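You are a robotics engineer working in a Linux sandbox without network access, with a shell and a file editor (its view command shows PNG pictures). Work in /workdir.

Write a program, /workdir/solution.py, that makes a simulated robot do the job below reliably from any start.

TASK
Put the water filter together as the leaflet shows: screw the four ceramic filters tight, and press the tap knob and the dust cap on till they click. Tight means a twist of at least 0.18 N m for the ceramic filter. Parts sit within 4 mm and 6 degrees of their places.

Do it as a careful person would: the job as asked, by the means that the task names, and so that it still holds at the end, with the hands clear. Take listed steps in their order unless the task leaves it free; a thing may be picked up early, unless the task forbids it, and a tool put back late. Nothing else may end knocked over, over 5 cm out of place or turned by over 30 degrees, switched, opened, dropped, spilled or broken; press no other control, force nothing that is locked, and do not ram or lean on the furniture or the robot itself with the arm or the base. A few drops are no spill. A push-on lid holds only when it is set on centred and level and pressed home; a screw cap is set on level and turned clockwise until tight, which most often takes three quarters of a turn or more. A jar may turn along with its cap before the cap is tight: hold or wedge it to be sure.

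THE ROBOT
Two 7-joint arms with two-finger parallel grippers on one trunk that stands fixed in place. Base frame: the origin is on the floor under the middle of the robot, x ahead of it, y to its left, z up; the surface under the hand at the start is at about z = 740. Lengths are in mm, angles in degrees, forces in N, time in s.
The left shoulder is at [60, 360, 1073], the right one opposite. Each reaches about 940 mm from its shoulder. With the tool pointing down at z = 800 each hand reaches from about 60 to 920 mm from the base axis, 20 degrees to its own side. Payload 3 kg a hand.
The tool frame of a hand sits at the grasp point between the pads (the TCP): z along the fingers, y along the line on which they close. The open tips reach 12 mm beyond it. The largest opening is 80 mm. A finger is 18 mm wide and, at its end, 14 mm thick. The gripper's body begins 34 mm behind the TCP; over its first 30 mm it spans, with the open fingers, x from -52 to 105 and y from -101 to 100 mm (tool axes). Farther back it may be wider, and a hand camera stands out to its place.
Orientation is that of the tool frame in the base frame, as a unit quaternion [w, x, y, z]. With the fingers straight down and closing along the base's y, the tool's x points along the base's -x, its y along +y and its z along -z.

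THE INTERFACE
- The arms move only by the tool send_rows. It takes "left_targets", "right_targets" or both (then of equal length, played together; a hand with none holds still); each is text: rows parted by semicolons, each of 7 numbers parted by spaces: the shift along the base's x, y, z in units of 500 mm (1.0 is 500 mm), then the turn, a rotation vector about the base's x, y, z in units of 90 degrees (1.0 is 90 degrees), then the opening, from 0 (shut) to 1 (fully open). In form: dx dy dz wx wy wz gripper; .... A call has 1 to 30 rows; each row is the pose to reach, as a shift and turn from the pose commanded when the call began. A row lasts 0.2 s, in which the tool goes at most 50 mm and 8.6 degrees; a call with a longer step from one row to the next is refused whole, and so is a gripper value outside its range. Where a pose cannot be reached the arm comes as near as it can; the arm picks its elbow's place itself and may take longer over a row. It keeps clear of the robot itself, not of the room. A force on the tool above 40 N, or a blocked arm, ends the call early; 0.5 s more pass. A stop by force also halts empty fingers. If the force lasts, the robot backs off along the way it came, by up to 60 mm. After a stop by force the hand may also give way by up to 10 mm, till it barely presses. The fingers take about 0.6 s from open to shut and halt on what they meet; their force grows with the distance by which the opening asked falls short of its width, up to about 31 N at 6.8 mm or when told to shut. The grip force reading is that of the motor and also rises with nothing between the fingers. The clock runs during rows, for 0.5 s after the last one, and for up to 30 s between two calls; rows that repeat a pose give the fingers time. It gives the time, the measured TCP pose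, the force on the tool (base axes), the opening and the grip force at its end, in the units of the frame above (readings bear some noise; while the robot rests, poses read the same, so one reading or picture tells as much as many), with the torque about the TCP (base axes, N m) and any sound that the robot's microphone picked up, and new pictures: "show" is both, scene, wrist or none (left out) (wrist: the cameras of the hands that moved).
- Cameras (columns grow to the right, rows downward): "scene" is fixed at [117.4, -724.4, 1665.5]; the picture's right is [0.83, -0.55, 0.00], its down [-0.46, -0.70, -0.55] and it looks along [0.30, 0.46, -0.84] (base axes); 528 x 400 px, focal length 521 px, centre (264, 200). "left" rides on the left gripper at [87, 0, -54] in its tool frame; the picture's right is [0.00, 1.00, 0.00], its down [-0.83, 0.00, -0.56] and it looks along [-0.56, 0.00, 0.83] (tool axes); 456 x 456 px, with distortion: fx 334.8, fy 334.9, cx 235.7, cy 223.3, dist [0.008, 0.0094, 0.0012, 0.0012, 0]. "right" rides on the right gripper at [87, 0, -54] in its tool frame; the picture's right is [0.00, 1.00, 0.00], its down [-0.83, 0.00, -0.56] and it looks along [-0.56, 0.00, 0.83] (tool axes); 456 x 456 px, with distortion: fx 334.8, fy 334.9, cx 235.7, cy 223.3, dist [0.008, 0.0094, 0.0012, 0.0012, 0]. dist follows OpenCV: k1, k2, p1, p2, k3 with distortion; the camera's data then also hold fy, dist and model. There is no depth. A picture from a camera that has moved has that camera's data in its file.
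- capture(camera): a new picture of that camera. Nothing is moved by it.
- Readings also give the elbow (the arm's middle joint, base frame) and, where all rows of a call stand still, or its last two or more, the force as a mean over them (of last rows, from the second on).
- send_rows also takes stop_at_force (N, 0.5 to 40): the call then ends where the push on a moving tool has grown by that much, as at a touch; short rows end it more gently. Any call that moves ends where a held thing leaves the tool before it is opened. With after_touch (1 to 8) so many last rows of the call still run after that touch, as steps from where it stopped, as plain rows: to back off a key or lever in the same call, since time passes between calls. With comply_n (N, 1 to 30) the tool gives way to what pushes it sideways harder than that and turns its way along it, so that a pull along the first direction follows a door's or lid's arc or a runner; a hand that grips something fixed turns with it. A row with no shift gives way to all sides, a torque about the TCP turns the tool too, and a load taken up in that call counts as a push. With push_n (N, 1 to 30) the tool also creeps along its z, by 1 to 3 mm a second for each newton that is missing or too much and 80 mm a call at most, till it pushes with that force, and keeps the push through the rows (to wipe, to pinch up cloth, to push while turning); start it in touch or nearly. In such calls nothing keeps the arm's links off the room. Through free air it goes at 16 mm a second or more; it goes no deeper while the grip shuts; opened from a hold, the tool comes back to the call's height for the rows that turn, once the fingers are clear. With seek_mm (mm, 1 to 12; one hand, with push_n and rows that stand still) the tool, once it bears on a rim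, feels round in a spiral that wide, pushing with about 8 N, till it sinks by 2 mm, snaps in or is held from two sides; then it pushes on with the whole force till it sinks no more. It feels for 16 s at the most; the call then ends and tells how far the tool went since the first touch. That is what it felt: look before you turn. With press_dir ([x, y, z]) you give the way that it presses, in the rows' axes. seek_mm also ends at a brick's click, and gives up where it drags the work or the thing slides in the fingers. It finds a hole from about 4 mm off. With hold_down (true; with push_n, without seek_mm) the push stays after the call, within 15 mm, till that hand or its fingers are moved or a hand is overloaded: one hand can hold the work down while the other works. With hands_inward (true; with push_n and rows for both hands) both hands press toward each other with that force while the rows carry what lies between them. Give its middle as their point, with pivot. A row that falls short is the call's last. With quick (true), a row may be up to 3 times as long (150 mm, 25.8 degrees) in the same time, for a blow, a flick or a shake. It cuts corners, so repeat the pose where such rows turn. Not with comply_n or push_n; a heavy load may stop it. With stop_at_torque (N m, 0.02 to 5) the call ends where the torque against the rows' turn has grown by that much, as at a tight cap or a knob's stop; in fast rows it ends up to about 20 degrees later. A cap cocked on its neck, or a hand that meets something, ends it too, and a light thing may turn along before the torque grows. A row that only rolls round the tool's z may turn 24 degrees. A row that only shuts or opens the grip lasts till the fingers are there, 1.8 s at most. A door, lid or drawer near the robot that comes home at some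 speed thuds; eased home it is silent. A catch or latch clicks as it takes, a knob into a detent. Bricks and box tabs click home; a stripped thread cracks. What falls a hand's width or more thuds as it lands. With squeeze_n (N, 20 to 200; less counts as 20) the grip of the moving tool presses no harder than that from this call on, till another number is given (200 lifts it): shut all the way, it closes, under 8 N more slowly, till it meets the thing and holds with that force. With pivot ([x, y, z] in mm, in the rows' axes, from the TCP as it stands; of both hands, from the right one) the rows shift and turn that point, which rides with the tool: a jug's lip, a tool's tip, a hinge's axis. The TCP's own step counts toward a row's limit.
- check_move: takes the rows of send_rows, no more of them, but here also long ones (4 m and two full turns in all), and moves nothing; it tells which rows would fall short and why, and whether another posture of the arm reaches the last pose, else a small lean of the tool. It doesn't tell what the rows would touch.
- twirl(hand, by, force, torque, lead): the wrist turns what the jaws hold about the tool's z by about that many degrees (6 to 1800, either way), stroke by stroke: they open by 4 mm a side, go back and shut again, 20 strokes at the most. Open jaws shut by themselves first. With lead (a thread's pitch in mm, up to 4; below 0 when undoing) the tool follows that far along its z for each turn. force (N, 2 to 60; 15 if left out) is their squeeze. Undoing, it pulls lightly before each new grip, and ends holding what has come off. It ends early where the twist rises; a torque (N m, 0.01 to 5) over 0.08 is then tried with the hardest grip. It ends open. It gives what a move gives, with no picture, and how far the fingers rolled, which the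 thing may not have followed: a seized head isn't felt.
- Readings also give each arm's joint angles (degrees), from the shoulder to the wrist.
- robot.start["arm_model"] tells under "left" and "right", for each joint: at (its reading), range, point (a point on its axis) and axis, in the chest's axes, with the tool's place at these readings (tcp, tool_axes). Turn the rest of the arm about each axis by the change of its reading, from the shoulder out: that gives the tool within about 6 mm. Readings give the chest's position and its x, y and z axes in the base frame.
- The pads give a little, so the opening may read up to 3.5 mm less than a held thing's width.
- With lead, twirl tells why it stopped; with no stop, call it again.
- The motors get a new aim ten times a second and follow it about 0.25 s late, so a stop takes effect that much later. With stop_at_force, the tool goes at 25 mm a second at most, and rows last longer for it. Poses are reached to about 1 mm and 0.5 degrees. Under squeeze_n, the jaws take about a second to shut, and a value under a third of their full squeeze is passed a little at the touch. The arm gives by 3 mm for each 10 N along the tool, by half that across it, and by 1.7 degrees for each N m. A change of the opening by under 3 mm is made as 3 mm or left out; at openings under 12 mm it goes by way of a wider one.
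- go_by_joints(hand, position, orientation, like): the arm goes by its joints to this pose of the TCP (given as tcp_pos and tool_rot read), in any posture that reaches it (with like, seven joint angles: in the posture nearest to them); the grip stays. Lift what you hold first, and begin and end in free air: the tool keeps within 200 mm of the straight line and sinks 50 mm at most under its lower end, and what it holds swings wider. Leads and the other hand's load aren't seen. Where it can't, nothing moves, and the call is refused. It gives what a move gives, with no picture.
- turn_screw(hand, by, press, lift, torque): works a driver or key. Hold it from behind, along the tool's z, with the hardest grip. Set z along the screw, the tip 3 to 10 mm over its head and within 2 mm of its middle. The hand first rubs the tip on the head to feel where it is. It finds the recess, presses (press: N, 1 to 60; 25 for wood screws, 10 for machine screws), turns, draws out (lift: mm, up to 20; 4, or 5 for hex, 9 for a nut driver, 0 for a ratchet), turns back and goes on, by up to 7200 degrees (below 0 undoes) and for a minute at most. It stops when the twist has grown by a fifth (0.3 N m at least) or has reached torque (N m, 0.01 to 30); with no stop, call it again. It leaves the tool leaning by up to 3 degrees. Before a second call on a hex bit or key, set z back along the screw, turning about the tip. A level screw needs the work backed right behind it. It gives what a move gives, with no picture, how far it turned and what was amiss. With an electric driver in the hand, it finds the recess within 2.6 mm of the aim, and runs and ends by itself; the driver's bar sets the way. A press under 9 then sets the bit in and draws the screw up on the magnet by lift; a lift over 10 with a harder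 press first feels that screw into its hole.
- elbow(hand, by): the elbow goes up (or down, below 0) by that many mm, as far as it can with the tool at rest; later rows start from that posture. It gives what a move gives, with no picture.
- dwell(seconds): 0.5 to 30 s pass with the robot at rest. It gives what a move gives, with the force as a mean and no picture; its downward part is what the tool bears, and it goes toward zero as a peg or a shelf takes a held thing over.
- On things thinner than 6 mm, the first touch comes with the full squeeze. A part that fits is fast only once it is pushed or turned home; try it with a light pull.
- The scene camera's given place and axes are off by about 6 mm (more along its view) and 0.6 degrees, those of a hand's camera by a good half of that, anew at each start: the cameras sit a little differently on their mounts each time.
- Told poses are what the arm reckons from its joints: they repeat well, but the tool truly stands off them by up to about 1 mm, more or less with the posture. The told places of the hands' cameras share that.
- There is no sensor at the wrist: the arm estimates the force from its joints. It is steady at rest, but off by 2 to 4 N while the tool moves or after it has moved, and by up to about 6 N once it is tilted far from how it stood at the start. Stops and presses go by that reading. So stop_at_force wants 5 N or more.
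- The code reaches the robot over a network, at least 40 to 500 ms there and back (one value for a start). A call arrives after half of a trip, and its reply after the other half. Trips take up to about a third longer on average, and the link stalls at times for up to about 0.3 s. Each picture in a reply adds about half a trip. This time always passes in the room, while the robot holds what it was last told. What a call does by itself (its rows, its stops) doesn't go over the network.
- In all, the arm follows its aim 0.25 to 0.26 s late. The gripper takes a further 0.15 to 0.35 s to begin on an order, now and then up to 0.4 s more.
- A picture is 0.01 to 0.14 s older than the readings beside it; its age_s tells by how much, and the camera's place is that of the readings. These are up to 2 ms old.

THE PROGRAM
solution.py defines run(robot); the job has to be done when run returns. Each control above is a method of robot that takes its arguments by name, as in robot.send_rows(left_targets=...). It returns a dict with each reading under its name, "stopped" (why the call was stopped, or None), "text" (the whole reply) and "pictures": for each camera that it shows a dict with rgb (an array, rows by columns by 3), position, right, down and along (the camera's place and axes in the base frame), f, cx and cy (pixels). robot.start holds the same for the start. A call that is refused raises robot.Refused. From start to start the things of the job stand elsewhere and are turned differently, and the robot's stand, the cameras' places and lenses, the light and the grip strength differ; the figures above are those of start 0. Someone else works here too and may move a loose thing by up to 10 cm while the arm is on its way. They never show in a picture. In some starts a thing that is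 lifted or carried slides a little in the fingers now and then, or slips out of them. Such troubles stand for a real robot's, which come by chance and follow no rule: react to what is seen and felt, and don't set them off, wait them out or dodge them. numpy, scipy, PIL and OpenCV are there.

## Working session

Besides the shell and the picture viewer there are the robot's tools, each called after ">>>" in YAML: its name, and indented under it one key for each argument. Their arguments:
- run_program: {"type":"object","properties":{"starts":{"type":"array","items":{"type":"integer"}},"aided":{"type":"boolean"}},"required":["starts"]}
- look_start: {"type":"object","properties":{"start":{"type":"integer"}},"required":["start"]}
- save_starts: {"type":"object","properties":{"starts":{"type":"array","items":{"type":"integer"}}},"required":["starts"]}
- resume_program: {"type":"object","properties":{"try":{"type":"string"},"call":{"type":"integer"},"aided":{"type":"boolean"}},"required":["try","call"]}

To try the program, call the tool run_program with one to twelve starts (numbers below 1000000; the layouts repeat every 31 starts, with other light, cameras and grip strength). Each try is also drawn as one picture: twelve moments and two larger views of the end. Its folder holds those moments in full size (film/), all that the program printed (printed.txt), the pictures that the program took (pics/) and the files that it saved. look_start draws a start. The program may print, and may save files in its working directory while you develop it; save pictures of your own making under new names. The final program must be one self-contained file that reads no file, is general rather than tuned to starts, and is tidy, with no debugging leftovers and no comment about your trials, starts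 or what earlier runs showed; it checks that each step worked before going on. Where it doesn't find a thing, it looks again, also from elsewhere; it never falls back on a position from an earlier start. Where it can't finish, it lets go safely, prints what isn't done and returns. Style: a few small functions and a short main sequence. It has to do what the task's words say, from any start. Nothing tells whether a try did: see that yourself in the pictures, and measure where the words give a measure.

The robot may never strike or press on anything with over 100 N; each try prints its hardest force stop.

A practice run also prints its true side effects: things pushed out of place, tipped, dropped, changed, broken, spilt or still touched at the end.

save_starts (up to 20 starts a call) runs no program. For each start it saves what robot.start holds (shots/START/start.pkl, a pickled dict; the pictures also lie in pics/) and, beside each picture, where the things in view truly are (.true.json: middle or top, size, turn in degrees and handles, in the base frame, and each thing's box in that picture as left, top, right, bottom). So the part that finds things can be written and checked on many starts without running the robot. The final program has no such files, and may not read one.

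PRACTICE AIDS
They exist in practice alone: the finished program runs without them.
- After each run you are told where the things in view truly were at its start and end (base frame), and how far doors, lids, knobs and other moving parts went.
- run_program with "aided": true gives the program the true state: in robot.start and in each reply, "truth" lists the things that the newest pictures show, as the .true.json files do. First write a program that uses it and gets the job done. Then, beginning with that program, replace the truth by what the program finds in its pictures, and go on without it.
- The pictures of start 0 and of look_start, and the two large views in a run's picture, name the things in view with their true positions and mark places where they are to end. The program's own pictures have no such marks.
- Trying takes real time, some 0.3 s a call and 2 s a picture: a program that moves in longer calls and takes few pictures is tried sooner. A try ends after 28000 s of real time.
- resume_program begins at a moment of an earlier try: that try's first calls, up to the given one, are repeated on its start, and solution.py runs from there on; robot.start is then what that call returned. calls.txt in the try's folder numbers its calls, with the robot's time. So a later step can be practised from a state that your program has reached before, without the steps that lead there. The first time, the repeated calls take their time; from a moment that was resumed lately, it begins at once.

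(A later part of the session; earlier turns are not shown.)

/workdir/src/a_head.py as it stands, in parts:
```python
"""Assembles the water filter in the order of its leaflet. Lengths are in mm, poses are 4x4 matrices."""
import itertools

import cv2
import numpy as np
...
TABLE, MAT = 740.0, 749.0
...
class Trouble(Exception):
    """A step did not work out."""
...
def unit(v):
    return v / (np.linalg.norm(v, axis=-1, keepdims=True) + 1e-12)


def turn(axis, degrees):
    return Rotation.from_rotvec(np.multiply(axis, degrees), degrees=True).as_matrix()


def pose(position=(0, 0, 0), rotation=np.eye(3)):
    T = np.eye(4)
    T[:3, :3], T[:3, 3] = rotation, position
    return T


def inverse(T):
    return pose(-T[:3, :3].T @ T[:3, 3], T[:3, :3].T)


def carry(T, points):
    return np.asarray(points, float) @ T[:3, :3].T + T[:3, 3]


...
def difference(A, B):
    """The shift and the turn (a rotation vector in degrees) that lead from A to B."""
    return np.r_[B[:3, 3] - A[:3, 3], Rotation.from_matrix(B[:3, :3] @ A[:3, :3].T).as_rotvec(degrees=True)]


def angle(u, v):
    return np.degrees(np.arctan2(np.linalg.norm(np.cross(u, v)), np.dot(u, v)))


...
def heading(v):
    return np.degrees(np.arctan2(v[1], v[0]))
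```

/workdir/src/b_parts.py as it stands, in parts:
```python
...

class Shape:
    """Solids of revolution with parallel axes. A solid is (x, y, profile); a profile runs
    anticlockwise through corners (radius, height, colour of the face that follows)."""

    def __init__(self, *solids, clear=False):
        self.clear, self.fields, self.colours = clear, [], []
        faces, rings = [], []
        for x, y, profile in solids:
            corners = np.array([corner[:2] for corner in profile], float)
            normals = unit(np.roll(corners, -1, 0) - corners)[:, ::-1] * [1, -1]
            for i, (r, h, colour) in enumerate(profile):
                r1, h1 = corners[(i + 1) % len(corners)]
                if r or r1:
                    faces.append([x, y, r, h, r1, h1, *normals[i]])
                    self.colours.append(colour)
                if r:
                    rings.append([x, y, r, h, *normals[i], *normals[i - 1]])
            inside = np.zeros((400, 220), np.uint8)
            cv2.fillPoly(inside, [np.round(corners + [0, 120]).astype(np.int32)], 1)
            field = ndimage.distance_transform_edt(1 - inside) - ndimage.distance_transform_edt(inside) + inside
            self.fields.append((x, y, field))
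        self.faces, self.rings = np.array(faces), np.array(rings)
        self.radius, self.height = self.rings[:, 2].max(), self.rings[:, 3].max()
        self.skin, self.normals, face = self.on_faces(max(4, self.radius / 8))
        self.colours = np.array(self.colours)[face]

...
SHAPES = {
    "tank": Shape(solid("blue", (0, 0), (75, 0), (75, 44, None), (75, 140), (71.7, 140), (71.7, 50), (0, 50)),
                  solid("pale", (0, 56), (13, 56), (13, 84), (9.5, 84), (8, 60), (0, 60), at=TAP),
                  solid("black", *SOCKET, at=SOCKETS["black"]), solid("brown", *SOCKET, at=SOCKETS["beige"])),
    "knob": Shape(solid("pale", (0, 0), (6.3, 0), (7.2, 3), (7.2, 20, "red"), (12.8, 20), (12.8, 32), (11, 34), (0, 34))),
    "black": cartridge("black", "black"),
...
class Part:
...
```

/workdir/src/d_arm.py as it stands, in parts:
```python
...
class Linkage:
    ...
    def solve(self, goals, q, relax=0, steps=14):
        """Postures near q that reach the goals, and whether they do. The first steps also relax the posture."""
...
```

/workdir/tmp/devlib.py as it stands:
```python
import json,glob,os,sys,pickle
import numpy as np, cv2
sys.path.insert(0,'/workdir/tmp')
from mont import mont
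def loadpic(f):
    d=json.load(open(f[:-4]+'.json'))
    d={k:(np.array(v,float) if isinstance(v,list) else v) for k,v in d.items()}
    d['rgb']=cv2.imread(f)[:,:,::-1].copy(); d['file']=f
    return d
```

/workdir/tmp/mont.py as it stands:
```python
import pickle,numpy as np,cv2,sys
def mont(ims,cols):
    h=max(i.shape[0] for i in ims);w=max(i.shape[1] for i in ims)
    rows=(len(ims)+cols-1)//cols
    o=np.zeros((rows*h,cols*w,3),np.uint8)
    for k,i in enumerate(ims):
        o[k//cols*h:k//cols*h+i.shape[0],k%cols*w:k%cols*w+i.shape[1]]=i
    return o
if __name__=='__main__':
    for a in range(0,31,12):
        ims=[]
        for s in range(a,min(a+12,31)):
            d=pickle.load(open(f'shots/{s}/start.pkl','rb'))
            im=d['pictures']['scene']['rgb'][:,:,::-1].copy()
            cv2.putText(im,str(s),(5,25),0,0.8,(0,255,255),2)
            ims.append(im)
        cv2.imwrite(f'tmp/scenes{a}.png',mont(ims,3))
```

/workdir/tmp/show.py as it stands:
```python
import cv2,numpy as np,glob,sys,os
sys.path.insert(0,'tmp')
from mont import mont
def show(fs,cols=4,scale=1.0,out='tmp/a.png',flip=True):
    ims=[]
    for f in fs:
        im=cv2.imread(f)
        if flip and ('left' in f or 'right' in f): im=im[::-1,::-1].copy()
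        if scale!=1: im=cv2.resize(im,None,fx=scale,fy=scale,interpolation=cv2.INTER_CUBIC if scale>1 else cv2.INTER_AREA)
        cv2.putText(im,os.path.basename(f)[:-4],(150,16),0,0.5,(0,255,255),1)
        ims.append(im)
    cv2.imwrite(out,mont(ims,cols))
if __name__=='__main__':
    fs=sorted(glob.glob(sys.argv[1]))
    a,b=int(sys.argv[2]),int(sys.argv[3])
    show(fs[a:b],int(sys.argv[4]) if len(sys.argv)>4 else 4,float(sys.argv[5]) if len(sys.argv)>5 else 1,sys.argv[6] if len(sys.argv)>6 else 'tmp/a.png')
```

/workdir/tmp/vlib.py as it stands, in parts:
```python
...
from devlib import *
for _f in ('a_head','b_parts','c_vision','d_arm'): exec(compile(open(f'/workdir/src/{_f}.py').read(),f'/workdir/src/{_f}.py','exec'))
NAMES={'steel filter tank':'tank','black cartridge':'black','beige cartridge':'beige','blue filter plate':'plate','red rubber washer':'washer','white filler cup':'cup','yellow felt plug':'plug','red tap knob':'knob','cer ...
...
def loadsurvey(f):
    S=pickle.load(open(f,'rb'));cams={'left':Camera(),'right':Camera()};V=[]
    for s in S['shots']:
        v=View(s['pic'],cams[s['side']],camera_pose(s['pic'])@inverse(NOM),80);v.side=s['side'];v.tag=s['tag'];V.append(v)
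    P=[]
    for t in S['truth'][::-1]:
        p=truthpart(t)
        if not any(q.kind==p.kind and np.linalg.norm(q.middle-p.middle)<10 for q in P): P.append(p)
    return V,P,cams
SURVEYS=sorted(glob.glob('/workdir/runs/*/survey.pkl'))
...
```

View /workdir/tmp/a.png

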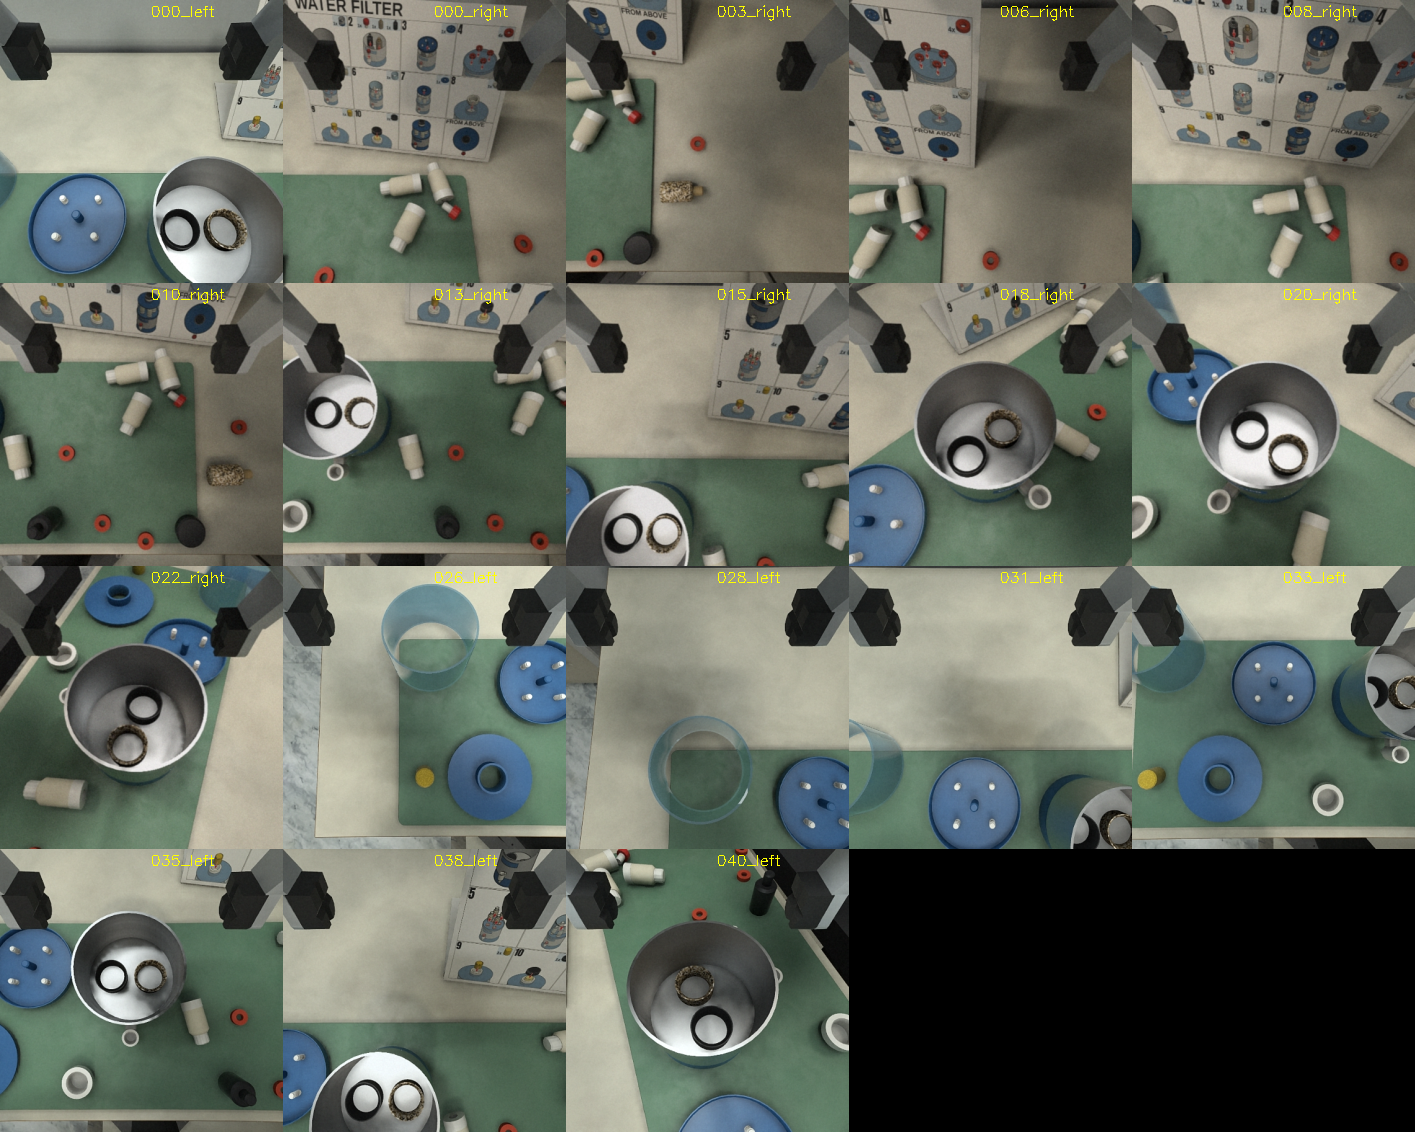

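```bash
cd /workdir; cat > src/c_vision.py <<'EOF'

# ---------------------------------------------------------------- seeing

# Middle and reach of each colour in log(red / green), log(blue / green) and brightness.
COLOURS = {"red": (0.9, -0.2, 80, 0.55, 0.4, 200), "blue": (-0.5, 0.35, 80, 0.42, 0.23, 200),
           "yellow": (0.12, -0.95, 80, 0.25, 0.5, 200), "brown": (0.15, -0.28, 70, 0.13, 0.17, 100),
           "black": (-0.02, -0.03, 20, 0.17, 0.17, 50), "pale": (0.01, -0.07, 190, 0.13, 0.16, 130),
           "tint": (-0.26, 0.05, 110, 0.19, 0.12, 200), "green": (-0.25, -0.18, 80, 0.16, 0.13, 200)}


def box_corners(xs, ys, zs):
    return np.array(list(itertools.product(xs, ys, zs)), float)


def camera_pose(picture):
    axes = np.transpose([picture["right"], picture["down"], picture["along"]])
    return pose(picture["position"], Rotation.from_matrix(axes).as_matrix())


def some(count, *arrays):
    """At most so many rows of the arrays, evenly picked."""
    picked = np.unique(np.linspace(0, len(arrays[0]) - 1, min(count, len(arrays[0]))).astype(int))
    return [array[picked] for array in arrays]


class View:
    """A picture from a hand's camera, freed of distortion. The mount's error is shared by all its views."""

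    def __init__(self, picture, mount_error, tool, opening):
        self.mount_error, self.told = mount_error, camera_pose(picture)
        self.focal = np.array([picture["f"], picture.get("fy", picture["f"])])
        self.centre = np.array([picture["cx"], picture["cy"]])
        lens = np.array([[self.focal[0], 0, self.centre[0]], [0, self.focal[1], self.centre[1]], [0, 0, 1]])
        self.size = picture["rgb"].shape[1::-1]
        maps = cv2.initUndistortRectifyMap(lens, np.array(picture.get("dist", [0] * 5), float), None, lens, self.size, cv2.CV_32F)
        sharp = cv2.remap(picture["rgb"].astype(np.float32), *maps, cv2.INTER_CUBIC, borderMode=cv2.BORDER_REPLICATE)
        self.image = cv2.GaussianBlur(np.maximum(sharp, 0), (0, 0), 0.6)
        self.free = np.zeros(self.size[::-1], np.uint8)
        self.free[4:-4, 4:-4] = 1
        for side in (-1, 1):
            tip = box_corners((-11, 11), side * (opening / 2 + np.array([-1.5, 16])), (-11, 14))
            root = box_corners((-12, 12), side * (opening / 2 + np.array([5, 29])), (-40, -22))
            corners = self.project(carry(tool, np.r_[tip, root]))
            cv2.fillConvexPoly(self.free, cv2.convexHull(corners.round().astype(np.int32)), 0)

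    @property
    def pose(self):
        return self.told @ pose(self.mount_error[:3], turn(self.mount_error[3:], 1))

    @property
    def eye(self):
        return carry(self.told, self.mount_error[:3])

    @cached_property
    def colours(self):
        """For each colour, how well each pixel matches it."""
        smooth = cv2.GaussianBlur(self.image, (0, 0), 1.2)
        red, green, blue = np.moveaxis(np.log(smooth + 8), 2, 0)
        values = np.dstack([red - green, blue - green, smooth.mean(2)])
        return np.float16([1 / (1 + (((values - c[:3]) / c[3:]) ** 2).sum(2) ** 4) for c in np.float32(list(COLOURS.values()))])

    @cached_property
    def nearby_edges(self):
        """For each of eight directions, whether an edge across it lies near each pixel."""
        smooth = cv2.GaussianBlur(self.image, (0, 0), 0.9)
        down, right = np.gradient(smooth, axis=(0, 1))
        slopes = np.array([np.linalg.norm(np.cos(a) * right + np.sin(a) * down, axis=2) for a in np.arange(8) * np.pi / 8])
        strength = np.clip(slopes / (smooth.mean(2) + 40) / 0.05 - 0.3, 0, 1) * (slopes / (slopes.max(0) + 1e-6)) ** 6
        near = np.array([cv2.blur(cv2.dilate(np.float32(layer), np.ones((3, 3))), (3, 3)) for layer in strength])
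        return np.float16(np.maximum(near - 0.5 * np.roll(near, 4, 0), 0))

    def project(self, points):
        local = carry(inverse(self.pose), points)
        return local[..., :2] / np.maximum(local[..., 2:], 1) * self.focal + self.centre

    def rays(self, pixels):
        return unit(np.c_[(pixels - self.centre) / self.focal, np.ones(len(pixels))]) @ self.pose[:3, :3].T

    def cells(self, points):
        """The rows and columns at which the points are seen."""
        column, row = np.moveaxis(np.clip(self.project(points) + 0.5, 0, np.subtract(self.size, 1)).astype(int), -1, 0)
        return row, column

    def sees(self, points, things):
        seen = self.free[self.cells(points)] > 0
        for thing in things:
            seen[seen] = ~thing.hides(points[seen], self.eye)
        return seen

    def outline(self, part, step):
        """The part's outline, as far as it does not hide it itself: points, the directions across it
        in the picture, and weights."""
        eye = carry(inverse(part.T), self.eye)
        points, tangents, normals, weights = part.shape.outline(eye, step)
        seen = ~part.shape.hides(points + 0.15 * normals, eye)
        points, ahead = carry(part.T, (points + 0.02 * normals)[seen]), carry(part.T, (points + 0.02 * normals + 0.1 * tangents)[seen])
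        return points, unit(self.project(ahead) - self.project(points))[:, ::-1] * [1, -1], weights[seen]

    def skin(self, part, count):
        """Points of the part's surface that face the camera, and their colours' numbers."""
        shape, eye = part.shape, carry(inverse(part.T), self.eye)
        facing = ((unit(eye - shape.skin) * shape.normals).sum(1) > 0.4) & (shape.colours >= 0)
        points, colours = some(3 * count, (shape.skin + 0.3 * shape.normals)[facing], shape.colours[facing])
        seen = ~shape.hides(points, eye)
        return some(count, carry(part.T, points[seen]), colours[seen])

    def edges(self, part, others, window):
        """For the part's visible outline: its points, their directions across it in the picture, the
        offsets to the nearest clear edge along these, the points' weights and those edges' strength."""
        step = np.clip(np.linalg.norm(part.middle - self.eye) / 100, 1.2, 4) * (1.5 if part.shape.radius > 50 else 1)
        points, across, weights = self.outline(part, step)
        seen = self.sees(points + unit(self.eye - points), others)
        points, across, weights = points[seen], across[seen], weights[seen]
        if not len(points):
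            return points, across, *np.zeros((3, 0))
        pixels, along = self.project(points), across[:, ::-1] * [1, -1]
        offsets = np.arange(-window - 1, window + 1.1, 0.5)
        lines = [np.float32(pixels[:, None] + side * along[:, None] + offsets[:, None] * across[:, None]) for side in (-1.3, 0, 1.3)]
        profile = sum(cv2.remap(self.image, line, None, cv2.INTER_CUBIC) for line in lines) / 3
        slope = np.linalg.norm(profile[:, 2:] - profile[:, :-2], axis=2)
        left, middle, right = slope[:, :-2], slope[:, 1:-1], slope[:, 2:]
        contrast = middle / (profile[:, 2:-2].mean(2) + 40)
        strength = np.clip(contrast / 0.08 - 0.25, 0, 1) * (middle >= np.maximum(left, right))
        merit = (strength + np.minimum(contrast, 0.4) * (strength > 0)) * np.exp(-(offsets[2:-2] / window) ** 2)
        best = np.arange(len(points)), merit.argmax(1)
        fraction = 0.25 * (left[best] - right[best]) / np.minimum(left[best] - 2 * middle[best] + right[best], -1e-6)
        return points, across, offsets[2:-2][best[1]] + np.clip(fraction, -0.5, 0.5), weights, strength[best]


def fit(parts, frame, slack, views, others=(), windows=(8, 5, 3, 2, 1.5), calibrate=False):
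    """Moves the parts as one till their outlines lie on the pictures' edges. slack tells how far they are
    expected to shift along and turn about the frame's axes. With calibrate, the camera's mount error is found too."""
    starts, mount_error = [part.T for part in parts], views[0].mount_error
    slack, state = np.r_[slack, 3, 3, 8, 0.4, 0.4, 0.4], np.r_[np.zeros(6), mount_error * calibrate]
    for window in windows:
        rows, offsets, weights = [], [], []
        for part, view in itertools.product(parts, views):
            points, across, offset, weight, strength = view.edges(part, [p for p in (*parts, *others) if p is not part], window)
            local, pull = carry(inverse(view.pose), points), across * view.focal
            pull = np.c_[pull, -(pull * local[:, :2]).sum(1) / local[:, 2]] / local[:, 2:]
            lever, in_frame = carry(inverse(frame), points) - state[:3], pull @ view.pose[:3, :3].T @ frame[:3, :3]
            rows.append(np.c_[in_frame, np.radians(np.cross(lever, in_frame)),
                              -pull * calibrate, -np.radians(np.cross(local, pull)) * calibrate])
            offsets.append(offset)
            weights.append(weight * strength)
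        J, offset, weight = np.concatenate(rows), np.concatenate(offsets), np.concatenate(weights)
        change = np.zeros(12)
        for width in (1, 0.6, 0.4, 0.3, 0.3):
            trust = 0.6 * weight / max(1, window / 3) ** 2 / (1 + ((J @ change - offset) / (width * window)) ** 2) ** 2
            change = np.linalg.solve(J.T * trust @ J + np.diag(slack ** -2.0), J.T @ (trust * offset) - state / slack ** 2)
        state += change
        for part, start in zip(parts, starts):
            part.T = frame @ pose(state[:3], turn(state[3:6], 1)) @ inverse(frame) @ start
        if calibrate:
            mount_error[:] = state[6:]


def agreement(part, views, others=()):
    """The share of the part's visible outline that lies on edges, and of its visible surface that has its colours."""
    sums = np.array([0, 8, 0, 3.0])
    for view in views:
        offset, weight, strength = view.edges(part, others, 1.5)[2:]
        points, colours = view.skin(part, 60)
        match = view.colours[colours, *view.cells(points)][view.sees(points, others)]
        sums += (weight * strength * np.exp(-offset ** 2)).sum(), weight.sum(), match.sum(), len(match)
    return sums[0] / sums[1], sums[2] / sums[3]


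def grade(part, views, others=()):
    edges, colours = agreement(part, views, others)
    return edges * min(1, colours / 0.7)


def rough_grades(part, shifts, views, seen):
    """A quick grade for the part moved by each of the shifts; seen tells for each view which of them it shows."""
    sums = np.tile([0, 20, 0, 6.0], (len(shifts), 1))
    for view, shown in zip(views, seen):
        points, across, weights = some(48, *view.outline(part, max(4, part.shape.radius / 4)))
        directions = np.round(np.arctan2(across[:, 1], across[:, 0]) * 8 / np.pi).astype(int) % 8
        cells = view.cells(points + shifts[shown, None])
        weights = weights * view.free[cells]
        sums[shown, :2] += np.c_[(view.nearby_edges[directions, *cells] * weights).sum(1), weights.sum(1)]
        points, colours = view.skin(part, 14)
        cells = view.cells(points + shifts[shown, None])
        sums[shown, 2:] += np.c_[(view.colours[colours, *cells] * view.free[cells]).sum(1), view.free[cells].sum(1)]
    return (sums[:, 0] / sums[:, 1] + 0.05) * sums[:, 2] / sums[:, 3]


def calibrate(tank, views):
    """Finds the mount error of a camera from its views of the tank, starting from several guesses."""
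    mount_error, start, results = views[0].mount_error, tank.T, []
    for depth, down in itertools.product((-10, -5, 0, 5, 10), (-2.5, 2.5)):
        mount_error[:], tank.T = (0, down, depth, 0, 0, 0), start
        for windows, free in (((12, 8, 5), False), ((5, 4, 3, 2, 2, 1.5), True)):
            fit([tank], tank.T, [5, 5, 0.3, 0.1, 0.1, 5], views, windows=windows, calibrate=free)
        results.append((agreement(tank, views)[0], mount_error.copy(), tank.T))
    score, mount_error[:], tank.T = max(results, key=lambda result: result[0])
    return score
EOF
python3 - <<'EOF'
import re
s=open('/workdir/src/c_vision.py').read()
i=s.index('# Middle and reach'); j=s.index('def box_corners')
col=s[i:j]
s=s[:i]+s[j:]
open('/workdir/src/c_vision.py','w').write(s)
b=open('/workdir/src/b_parts.py').read()
b=b.replace('class Shape:',col+'class Shape:',1)
b=b.replace("self.colours.append(colour)","self.colours.append(list(COLOURS).index(colour) if colour else -1)")
b+='''

class Block:
    """A box with the given half sizes about the origin of T."""

    def __init__(self, T, half):
        self.T, self.half = T, np.array(half)

    def hides(self, points, eye):
        points, eye = carry(inverse(self.T), points), carry(inverse(self.T), eye)
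        crossings = (np.array([-self.half, self.half])[:, None] - points) / (eye - points + 1e-9)
        return np.maximum(crossings.min(0).max(1), 0) < np.minimum(crossings.max(0).min(1), 1)

    def distance(self, points):
        beyond = np.abs(carry(inverse(self.T), points)) - self.half
        return np.linalg.norm(np.maximum(beyond, 0), axis=-1) + np.minimum(beyond.max(-1), 0)
'''
open('/workdir/src/b_parts.py','w').write(b)
a=open('/workdir/src/a_head.py').read()
a=a.replace("import itertools\n","import itertools\nfrom functools import cached_property\n")
open('/workdir/src/a_head.py','w').write(a)
EOF
cat > src/e_scene.py <<'EOF'

# ---------------------------------------------------------------- the scene

def grid(step, low=(180, -750), high=(950, 750)):
    return np.stack(np.meshgrid(*[np.arange(a, b, step) for a, b in zip(low, high)], indexing="ij"), -1).astype(float)


def find_mat(views):
    """The green mat, as a block."""
    places = np.insert(grid(3), 2, MAT, axis=2)
    green = sum(view.colours[-1][view.cells(places)] * view.free[view.cells(places)] for view in views)
    seen = sum(view.free[view.cells(places)] for view in views)
    labels, count = ndimage.label(ndimage.binary_opening(green > 0.45 * seen, iterations=2))
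    large = np.bincount(labels.ravel())[labels] * (labels > 0) > 500
    if not large.any():
        raise Trouble("the mat was not found")
    middle, size, yaw = cv2.minAreaRect(np.float32(places[large, :2]))
    return Block(pose([*middle, TABLE], turn(Z, yaw)), [size[0] / 2 + 1, size[1] / 2 + 1, MAT - TABLE])


def feature_points(views):
    """Points in space where features that match between two views meet."""
    sift, matcher, found = cv2.SIFT_create(contrastThreshold=0.02), cv2.BFMatcher(), []
    features = [sift.detectAndCompute(np.uint8(view.image.mean(2).clip(0, 255)), view.free) for view in views]
    for (a, (keys_a, marks_a)), (b, (keys_b, marks_b)) in itertools.combinations(zip(views, features), 2):
        if min(len(keys_a), len(keys_b)) < 2:
            continue
        pairs = [(keys_a[best.queryIdx].pt, keys_b[best.trainIdx].pt)
                 for best, second in matcher.knnMatch(marks_a, marks_b, k=2) if best.distance < 0.8 * second.distance]
        pixels = np.reshape(pairs, (-1, 2, 2))
        ray_a, ray_b, base = a.rays(pixels[:, 0]), b.rays(pixels[:, 1]), b.eye - a.eye
        normal = np.cross(ray_a, ray_b)
        length = (np.cross(base, ray_b) * normal).sum(1) / ((normal ** 2).sum(1) + 1e-9)
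        good = (np.abs(unit(normal) @ base) < 3) & (np.linalg.norm(normal, axis=1) > 0.15) & (length > 80) & (length < 900)
        found.extend(a.eye + (length[:, None] * ray_a)[good])
    return np.reshape(found, (-1, 3))


def find_leaflet(views, tank):
    """The leaflet's leaning board with the room behind it, as a list of at most one block."""
    points = feature_points(views)
    points = points[(points[:, 2] > MAT + 15) & (tank.distance(points) > 15)]
    best, chance = points[:0], np.random.default_rng(0)
    for _ in range(1500 * (len(points) > 20)):
        a, b, c = points[chance.choice(len(points), 3, replace=False)]
        normal = unit(np.cross(b - a, c - a))
        near = np.abs((points - a) @ normal) < 4
        if 0.1 < abs(normal[2]) < 0.85 and near.sum() > len(best):
            best = points[near]
    if len(best) < 20:
        return []
    normal = np.linalg.svd(best - best.mean(0), full_matrices=False)[2][2]
    normal *= np.sign(normal[2])
    sideways = unit(np.cross(Z, normal))
    frame = pose(best.mean(0), np.c_[sideways, np.cross(normal, sideways), normal])
    across, foot = carry(inverse(frame), best)[:, 0], (TABLE - frame[2, 3]) / frame[2, 1]
    across = across[np.sort(np.abs(across[:, None] - across), axis=1)[:, 3] < 40]
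    return [Block(frame @ pose([(across.min() + across.max()) / 2, foot + 140, -98]), [np.ptp(across) / 2 + 30, 180, 100])]


def attitudes(kind):
    """The ways in which a part of this kind may rest."""
    upright = [turn(Z, yaw) for yaw in {"tank": range(0, 360, 20), "plate": range(0, 90, 15)}.get(kind, [0])]
    lying = [turn(Z, yaw) @ turn(Y, 90) for yaw in range(0, 360, 15)]
    return upright + lying * (kind in ("knob", "black", "beige", "filter", "plug"))


def resting(kind, rotation, place):
    """The pose of a part that rests with its middle above that place."""
    shape = SHAPES[kind]
    return pose([*(place - rotation @ Z * shape.height / 2)[:2], place[2] - (shape.skin @ rotation[2]).min()], rotation)


class Scene:
    """What is known of the table: the stack that is built so far, the loose parts, the mat and the leaflet."""

    def __init__(self, mat):
        self.mat, self.leaflet, self.stack, self.loose = mat, [], [], []

    def things(self, *without):
        return [thing for thing in self.leaflet + self.stack + self.loose if thing not in without]

    def floor(self, places):
        """The points under these places (x, y) on which something would come to rest."""
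        points = np.insert(places, 2, MAT - 1, axis=1)
        points[:, 2] = np.where(self.mat.distance(points) < 0, MAT, TABLE)
        for part in self.stack:
            near = np.linalg.norm(places - part.middle[:2], axis=1) < part.shape.radius - 8
            level = {"tank": 50, "plate": 11, "lid": 11}.get(part.kind)
            if level:
                points[near, 2] = part.T[2, 3] + level
        return points

    def guesses(self, kind, views, count, things):
        """The best rough matches for a part of this kind, as parts."""
        shape, found = SHAPES[kind], []
        places = self.floor(grid(4 if shape.radius < 50 else 6).reshape(-1, 2))
        middles = places + Z * min(shape.radius, shape.height / 2)
        seen = np.array([view.sees(middles, things) for view in views])
        likely = sum(shown * view.hints(shape, middles) for view, shown in zip(views, seen)) > 0.6 * seen.sum(0)
        places, seen = places[likely], seen[:, likely]
        tiles = np.unique(places[:, :2] // 160, axis=0, return_inverse=True)[1]
        for tile in np.unique(tiles):
            inside = tiles == tile
            middle, useful = places[inside].mean(0), np.argsort(-seen[:, inside].sum(1))[:5]
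            useful = [i for i in useful if seen[i, inside].any()]
            for rotation in attitudes(kind):
                grades = rough_grades(Part(kind, resting(kind, rotation, middle)), places[inside] - middle,
                                      [views[i] for i in useful], seen[useful][:, inside])
                found += [(grades[i], places[inside][i], rotation) for i in np.argsort(-grades)[:12]]
        best = []
        for _, place, rotation in sorted(found, key=lambda guess: -guess[0]):
            part = Part(kind, resting(kind, rotation, place))
            if all(np.linalg.norm(part.middle - other.middle) > 25 or part.axis @ other.axis < 0 for other in best):
                best.append(part)
            if len(best) == count:
                break
        return best

    def settle(self, part, views, things):
        """Fits a roughly known part to the views, also trying it tilted. Gives its grade."""
        start, middle, results = part.T, part.middle, []
        slope = 8 if part.shape.radius > 50 or part.shape.height > 50 else 25
        on_edge = abs(self.mat.distance(np.r_[middle[:2], MAT]) ) < 1 and np.ptp(self.floor(carry(start, part.shape.skin)[:, :2])[:, 2]) > 0 or np.ptp(self.floor(carry(start, part.shape.skin * 1.2)[:, :2])[:, 2]) > 0
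        for tilt in [0 * X] + [slope * v for v in (X, -X, Y, -Y) if on_edge]:
            part.T = pose(middle, turn(tilt, 1)) @ pose(-middle) @ start
            fit([part], pose(middle), [4, 4, 4, slope, slope, 10] if on_edge else [4, 4, 2, 2, 2, 10], views, things, (6, 4, 3, 2, 1.5))
            results.append((grade(part, views, things), part.T))
        best, part.T = max(results, key=lambda result: result[0])
        return best

    def search(self, kind, views, count=1, without=()):
        """Up to so many parts of this kind that the views show and that are not yet known, the best first."""
        things, graded, found = self.things(*without), [], []
        for part in self.guesses(kind, views, 2 * count + 3, things):
            near = sorted((view for view in views if view.sees(part.middle[None], things)[0]),
                          key=lambda view: np.linalg.norm(view.eye - part.middle))[:4]
            if near:
                graded.append((self.settle(part, near, things), part))
        self.log = sorted(graded, key=lambda entry: -entry[0])
        for score, part in sorted(graded, key=lambda entry: -entry[0]):
            skin = carry(part.T, part.shape.skin)
            if score > 0.3 and all((thing.distance(skin) < -2).mean() < 0.05 for thing in things + found):
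                found.append(part)
        return found[:count]
EOF
python3 - <<'EOF'
s=open('/workdir/src/c_vision.py').read()
s=s.replace('''    def project(self, points):''','''    def hints(self, shape, points):
        """Whether the shape's main colour and an edge are seen within its radius of each point."""
        reach = shape.radius * self.focal[0] / np.linalg.norm(points - self.eye, axis=1) + 3
        marks = self.colours[np.bincount(shape.colours[shape.colours >= 0]).argmax()] > 0.6, self.nearby_edges.max(0) > 0.5
        return np.all([cv2.distanceTransform(np.uint8(~mark), cv2.DIST_L2, 3)[self.cells(points)] < reach for mark in marks], axis=0)

    def project(self, points):''',1)
open('/workdir/src/c_vision.py','w').write(s)
s=open('/workdir/tmp/vlib.py').read()
s=s.replace("('a_head','b_parts','c_vision','d_arm')","('a_head','b_parts','c_vision','d_arm','e_scene')").replace("cams={'left':Camera(),'right':Camera()}","cams={'left':np.zeros(6),'right':np.zeros(6)}")
open('/workdir/tmp/vlib.py','w').write(s)
EOF
cat > tmp/t2.py <<'EOF'
from vlib import *
import time
COUNTS=dict(plate=1,lid=1,clear=1,filter=4,black=1,beige=1,cap=1,cup=1,plug=1,washer=4,knob=1)
for f in SURVEYS[int(sys.argv[1]):int(sys.argv[2])]:
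    V,P,cams=loadsurvey(f);t0=time.time()
    S=[v for v in V if v.tag=='survey']
    sc=Scene(find_mat(S));print(f[14:25],'mat',sc.mat.T[:2,3].round(),sc.mat.half.round(),round(heading(sc.mat.T[:,0]),1))
    tank=sc.search('tank',S);tt=[p for p in P if p.kind=='tank'][0]
    print('tank',[round(g,2) for g,p in sc.log],time.time()-t0)
    tank=sc.log[0][1];print(difference(tt.T,tank.T).round(1))
    tank.T=pose([*tank.T[:2,3],MAT],turn(Z,heading(tank.T[:,0])))
    for side in cams:
        s=calibrate(tank,[v for v in V if v.side==side and v.tag=='tank']);print(side,cams[side].round(2),round(s,2),difference(tt.T,tank.T).round(1))
    sc.stack=[tank];t1=time.time()
    sc.leaflet=find_leaflet(V,tank)
    for b in sc.leaflet: print('leaflet',carry(b.T,box_corners((-b.half[0],b.half[0]),(-140,),(100,))).round().tolist(),b.T[:3,2].round(2),round(time.time()-t1,1))
    for k,n in COUNTS.items():
        t1=time.time();r=sc.search(k,S,n);sc.loose+=r
        print(f'{k:7s}{len(r)}/{n}',' '.join(f"{g:.2f}{'*' if p in r else ''}({min(np.linalg.norm(q.middle-p.middle) for q in P if q.kind==k):.0f},{angle(p.axis,Z):.0f})" for g,p in sc.log),round(time.time()-t1,1))
EOF
cd tmp && python3 t2.py 0 2
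```

```text
006_start30 mat [627.  56.] [181. 461.   9.] 0.4
tank [np.float64(0.13), np.float64(0.12), np.float64(0.1), np.float64(0.04), np.float64(0.03)] 8.609163999557495
[ 242.5 -425.6   -7.1   11.8    7.2  120.1]
left [-0.06  0.09 -0.54 -0.02 -0.01  0.  ] 0.24 [ 239.3 -428.3    0.    -0.    -0.   120.2]
right [ 0.01  1.07 -4.43 -0.23 -0.03 -0.06] 0.24 [ 232.7 -426.    -0.    -0.    -0.   120.2]
leaflet [[897.0, -37.0, 741.0], [860.0, -264.0, 741.0]] [-0.85  0.14  0.51] 1.1
plate  1/1 0.56*(6,1) 0.15(202,2) 0.07(208,9) 0.06(251,1) 0.04(171,1) 3.0
lid    1/1 0.49*(5,1) 0.32(200,2) 0.06(58,9) 0.05(47,0) 0.04(99,3) 1.1
clear  1/1 0.48*(5,0) 0.04(39,1) 0.02(646,4) 0.02(206,5) 0.01(593,10) 1.1
filter 4/4 0.68*(4,90) 0.65*(5,90) 0.62*(5,91) 0.36(1,89) 0.36*(3,90) 0.35(2,92) 0.32(5,89) 0.30(1,90) 0.27(396,1) 0.19(285,90) 0.16(28,1) 22.3
black  1/1 0.42*(2,1) 0.23(421,90) 0.23(408,1) 0.22(296,80) 0.21(305,84) 10.7
beige  1/1 0.55*(3,2) 0.17(26,90) 0.15(26,95) 0.12(32,89) 0.12(28,90) 5.0Traceback (most recent call last):
  File "/workdir/tmp/t2.py", line 19, in <module>
    print(f'{k:7s}{len(r)}/{n}',' '.join(f"{g:.2f}{'*' if p in r else ''}({min(np.linalg.norm(q.middle-p.middle) for q in P if q.kind==k):.0f},{angle(p.axis,Z):.0f})" for g,p in sc.log),round(time.time()-t1,1))
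                                ~~~~~~~~^^^^^^^^^^^^^^^^^^^^^^^^^^^^^^^^^^^^^^^^^^^^^^^^^^^^^^^^^^^^^^^^^^^^^^^^^^^^^^^^^^^^^^^^^^^^^^^^^^^^^^^^^^^^^^^^^^^^^^^^^^^^^^^^^^^^^^^^^^^^^^^^^
  File "/workdir/tmp/t2.py", line 19, in <genexpr>
    print(f'{k:7s}{len(r)}/{n}',' '.join(f"{g:.2f}{'*' if p in r else ''}({min(np.linalg.norm(q.middle-p.middle) for q in P if q.kind==k):.0f},{angle(p.axis,Z):.0f})" for g,p in sc.log),round(time.time()-t1,1))
                                                                           ~~~^^^^^^^^^^^^^^^^^^^^^^^^^^^^^^^^^^^^^^^^^^^^^^^^^^^^^^^^^^^
ValueError: min() iterable argument is empty
```

```bash
cd /workdir; python3 tmp/show.py 'runs/006_start30/pics/*t.png' 0 20 5 0.55 tmp/a.png; python3 - <<'EOF'
import json,glob
import numpy as np
for i in range(31):
    T={}
    for f in glob.glob(f'/workdir/shots/{i}/pics/*.true.json'):
        for t in json.load(open(f))['things']: T[(t['name'],tuple(t['centre']))]=t
    c=np.array([t['centre'] for t in T.values()]);tk=[t for t in T.values() if 'steel' in t['name']]
    print(i,len(T),c.min(0)[:2],c.max(0)[:2],tk[0]['centre'][:2] if tk else None,tk[0]['yaw'] if tk else '',end=' | ' if i%2==0 else '\n')
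EOF
```

```text
0 16 [ 264. -510.] [608. 206.] [494.0, -3.0] 177.0 | 1 16 [ 309. -469.] [649. 509.] [522.0, 70.0] -90.0
2 16 [ 375. -503.] [694. 492.] [573.0, -9.0] -90.0 | 3 16 [ 348. -503.] [662. 590.] [572.0, 20.0] -90.0
4 16 [ 273. -514.] [602. 502.] [472.0, 20.0] -90.0 | 5 16 [ 267. -460.] [628. 569.] [472.0, 20.0] -90.0
6 16 [ 257. -480.] [586. 471.] [472.0, 70.0] -90.0 | 7 16 [ 369. -459.] [689. 516.] [572.0, 20.0] -90.0
8 16 [ 254. -442.] [613. 522.] [481.0, 1.0] 177.0 | 9 16 [ 306. -483.] [604. 571.] [518.0, 75.0] -89.0
10 16 [ 361. -507.] [669. 503.] [572.0, -30.0] -90.0 | 11 16 [ 275. -591.] [571. 352.] [472.0, -80.0] -90.0
12 16 [ 250. -397.] [593. 475.] [525.0, 15.0] -177.0 | 13 16 [ 315. -396.] [645. 603.] [522.0, 120.0] -90.0
14 16 [ 257. -413.] [609. 550.] [472.0, 70.0] -90.0 | 15 16 [ 296. -457.] [646. 526.] [522.0, 70.0] -90.0
16 16 [ 305. -493.] [583. 508.] [522.0, 20.0] -90.0 | 17 16 [ 343. -506.] [661. 504.] [572.0, 20.0] -90.0
18 16 [ 347. -529.] [706. 448.] [455.0, 0.0] -104.0 | 19 16 [ 264. -542.] [606. 430.] [473.0, -2.0] -91.0
20 16 [ 302. -486.] [636. 409.] [522.0, -30.0] -90.0 | 21 16 [ 260. -593.] [609. 306.] [474.0, -103.0] -90.0
22 16 [ 321. -610.] [687. 363.] [523.0, -30.0] -90.0 | 23 16 [ 344. -584.] [733. 455.] [573.0, -30.0] -90.0
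24 16 [ 254. -372.] [608. 622.] [468.0, 126.0] -90.0 | 25 16 [ 344. -503.] [702. 470.] [572.0, 20.0] -90.0
26 16 [ 276. -433.] [595. 595.] [472.0, 70.0] -90.0 | 27 16 [ 447. -472.] [806. 536.] [672.0, 20.0] -90.0
28 16 [ 363. -418.] [740. 621.] [572.0, 120.0] -90.0 | 29 16 [ 355. -485.] [669. 496.] [572.0, 20.0] -90.0
30 16 [ 456. -528.] [799. 452.] [692.0, 36.0] 132.0 | 
```

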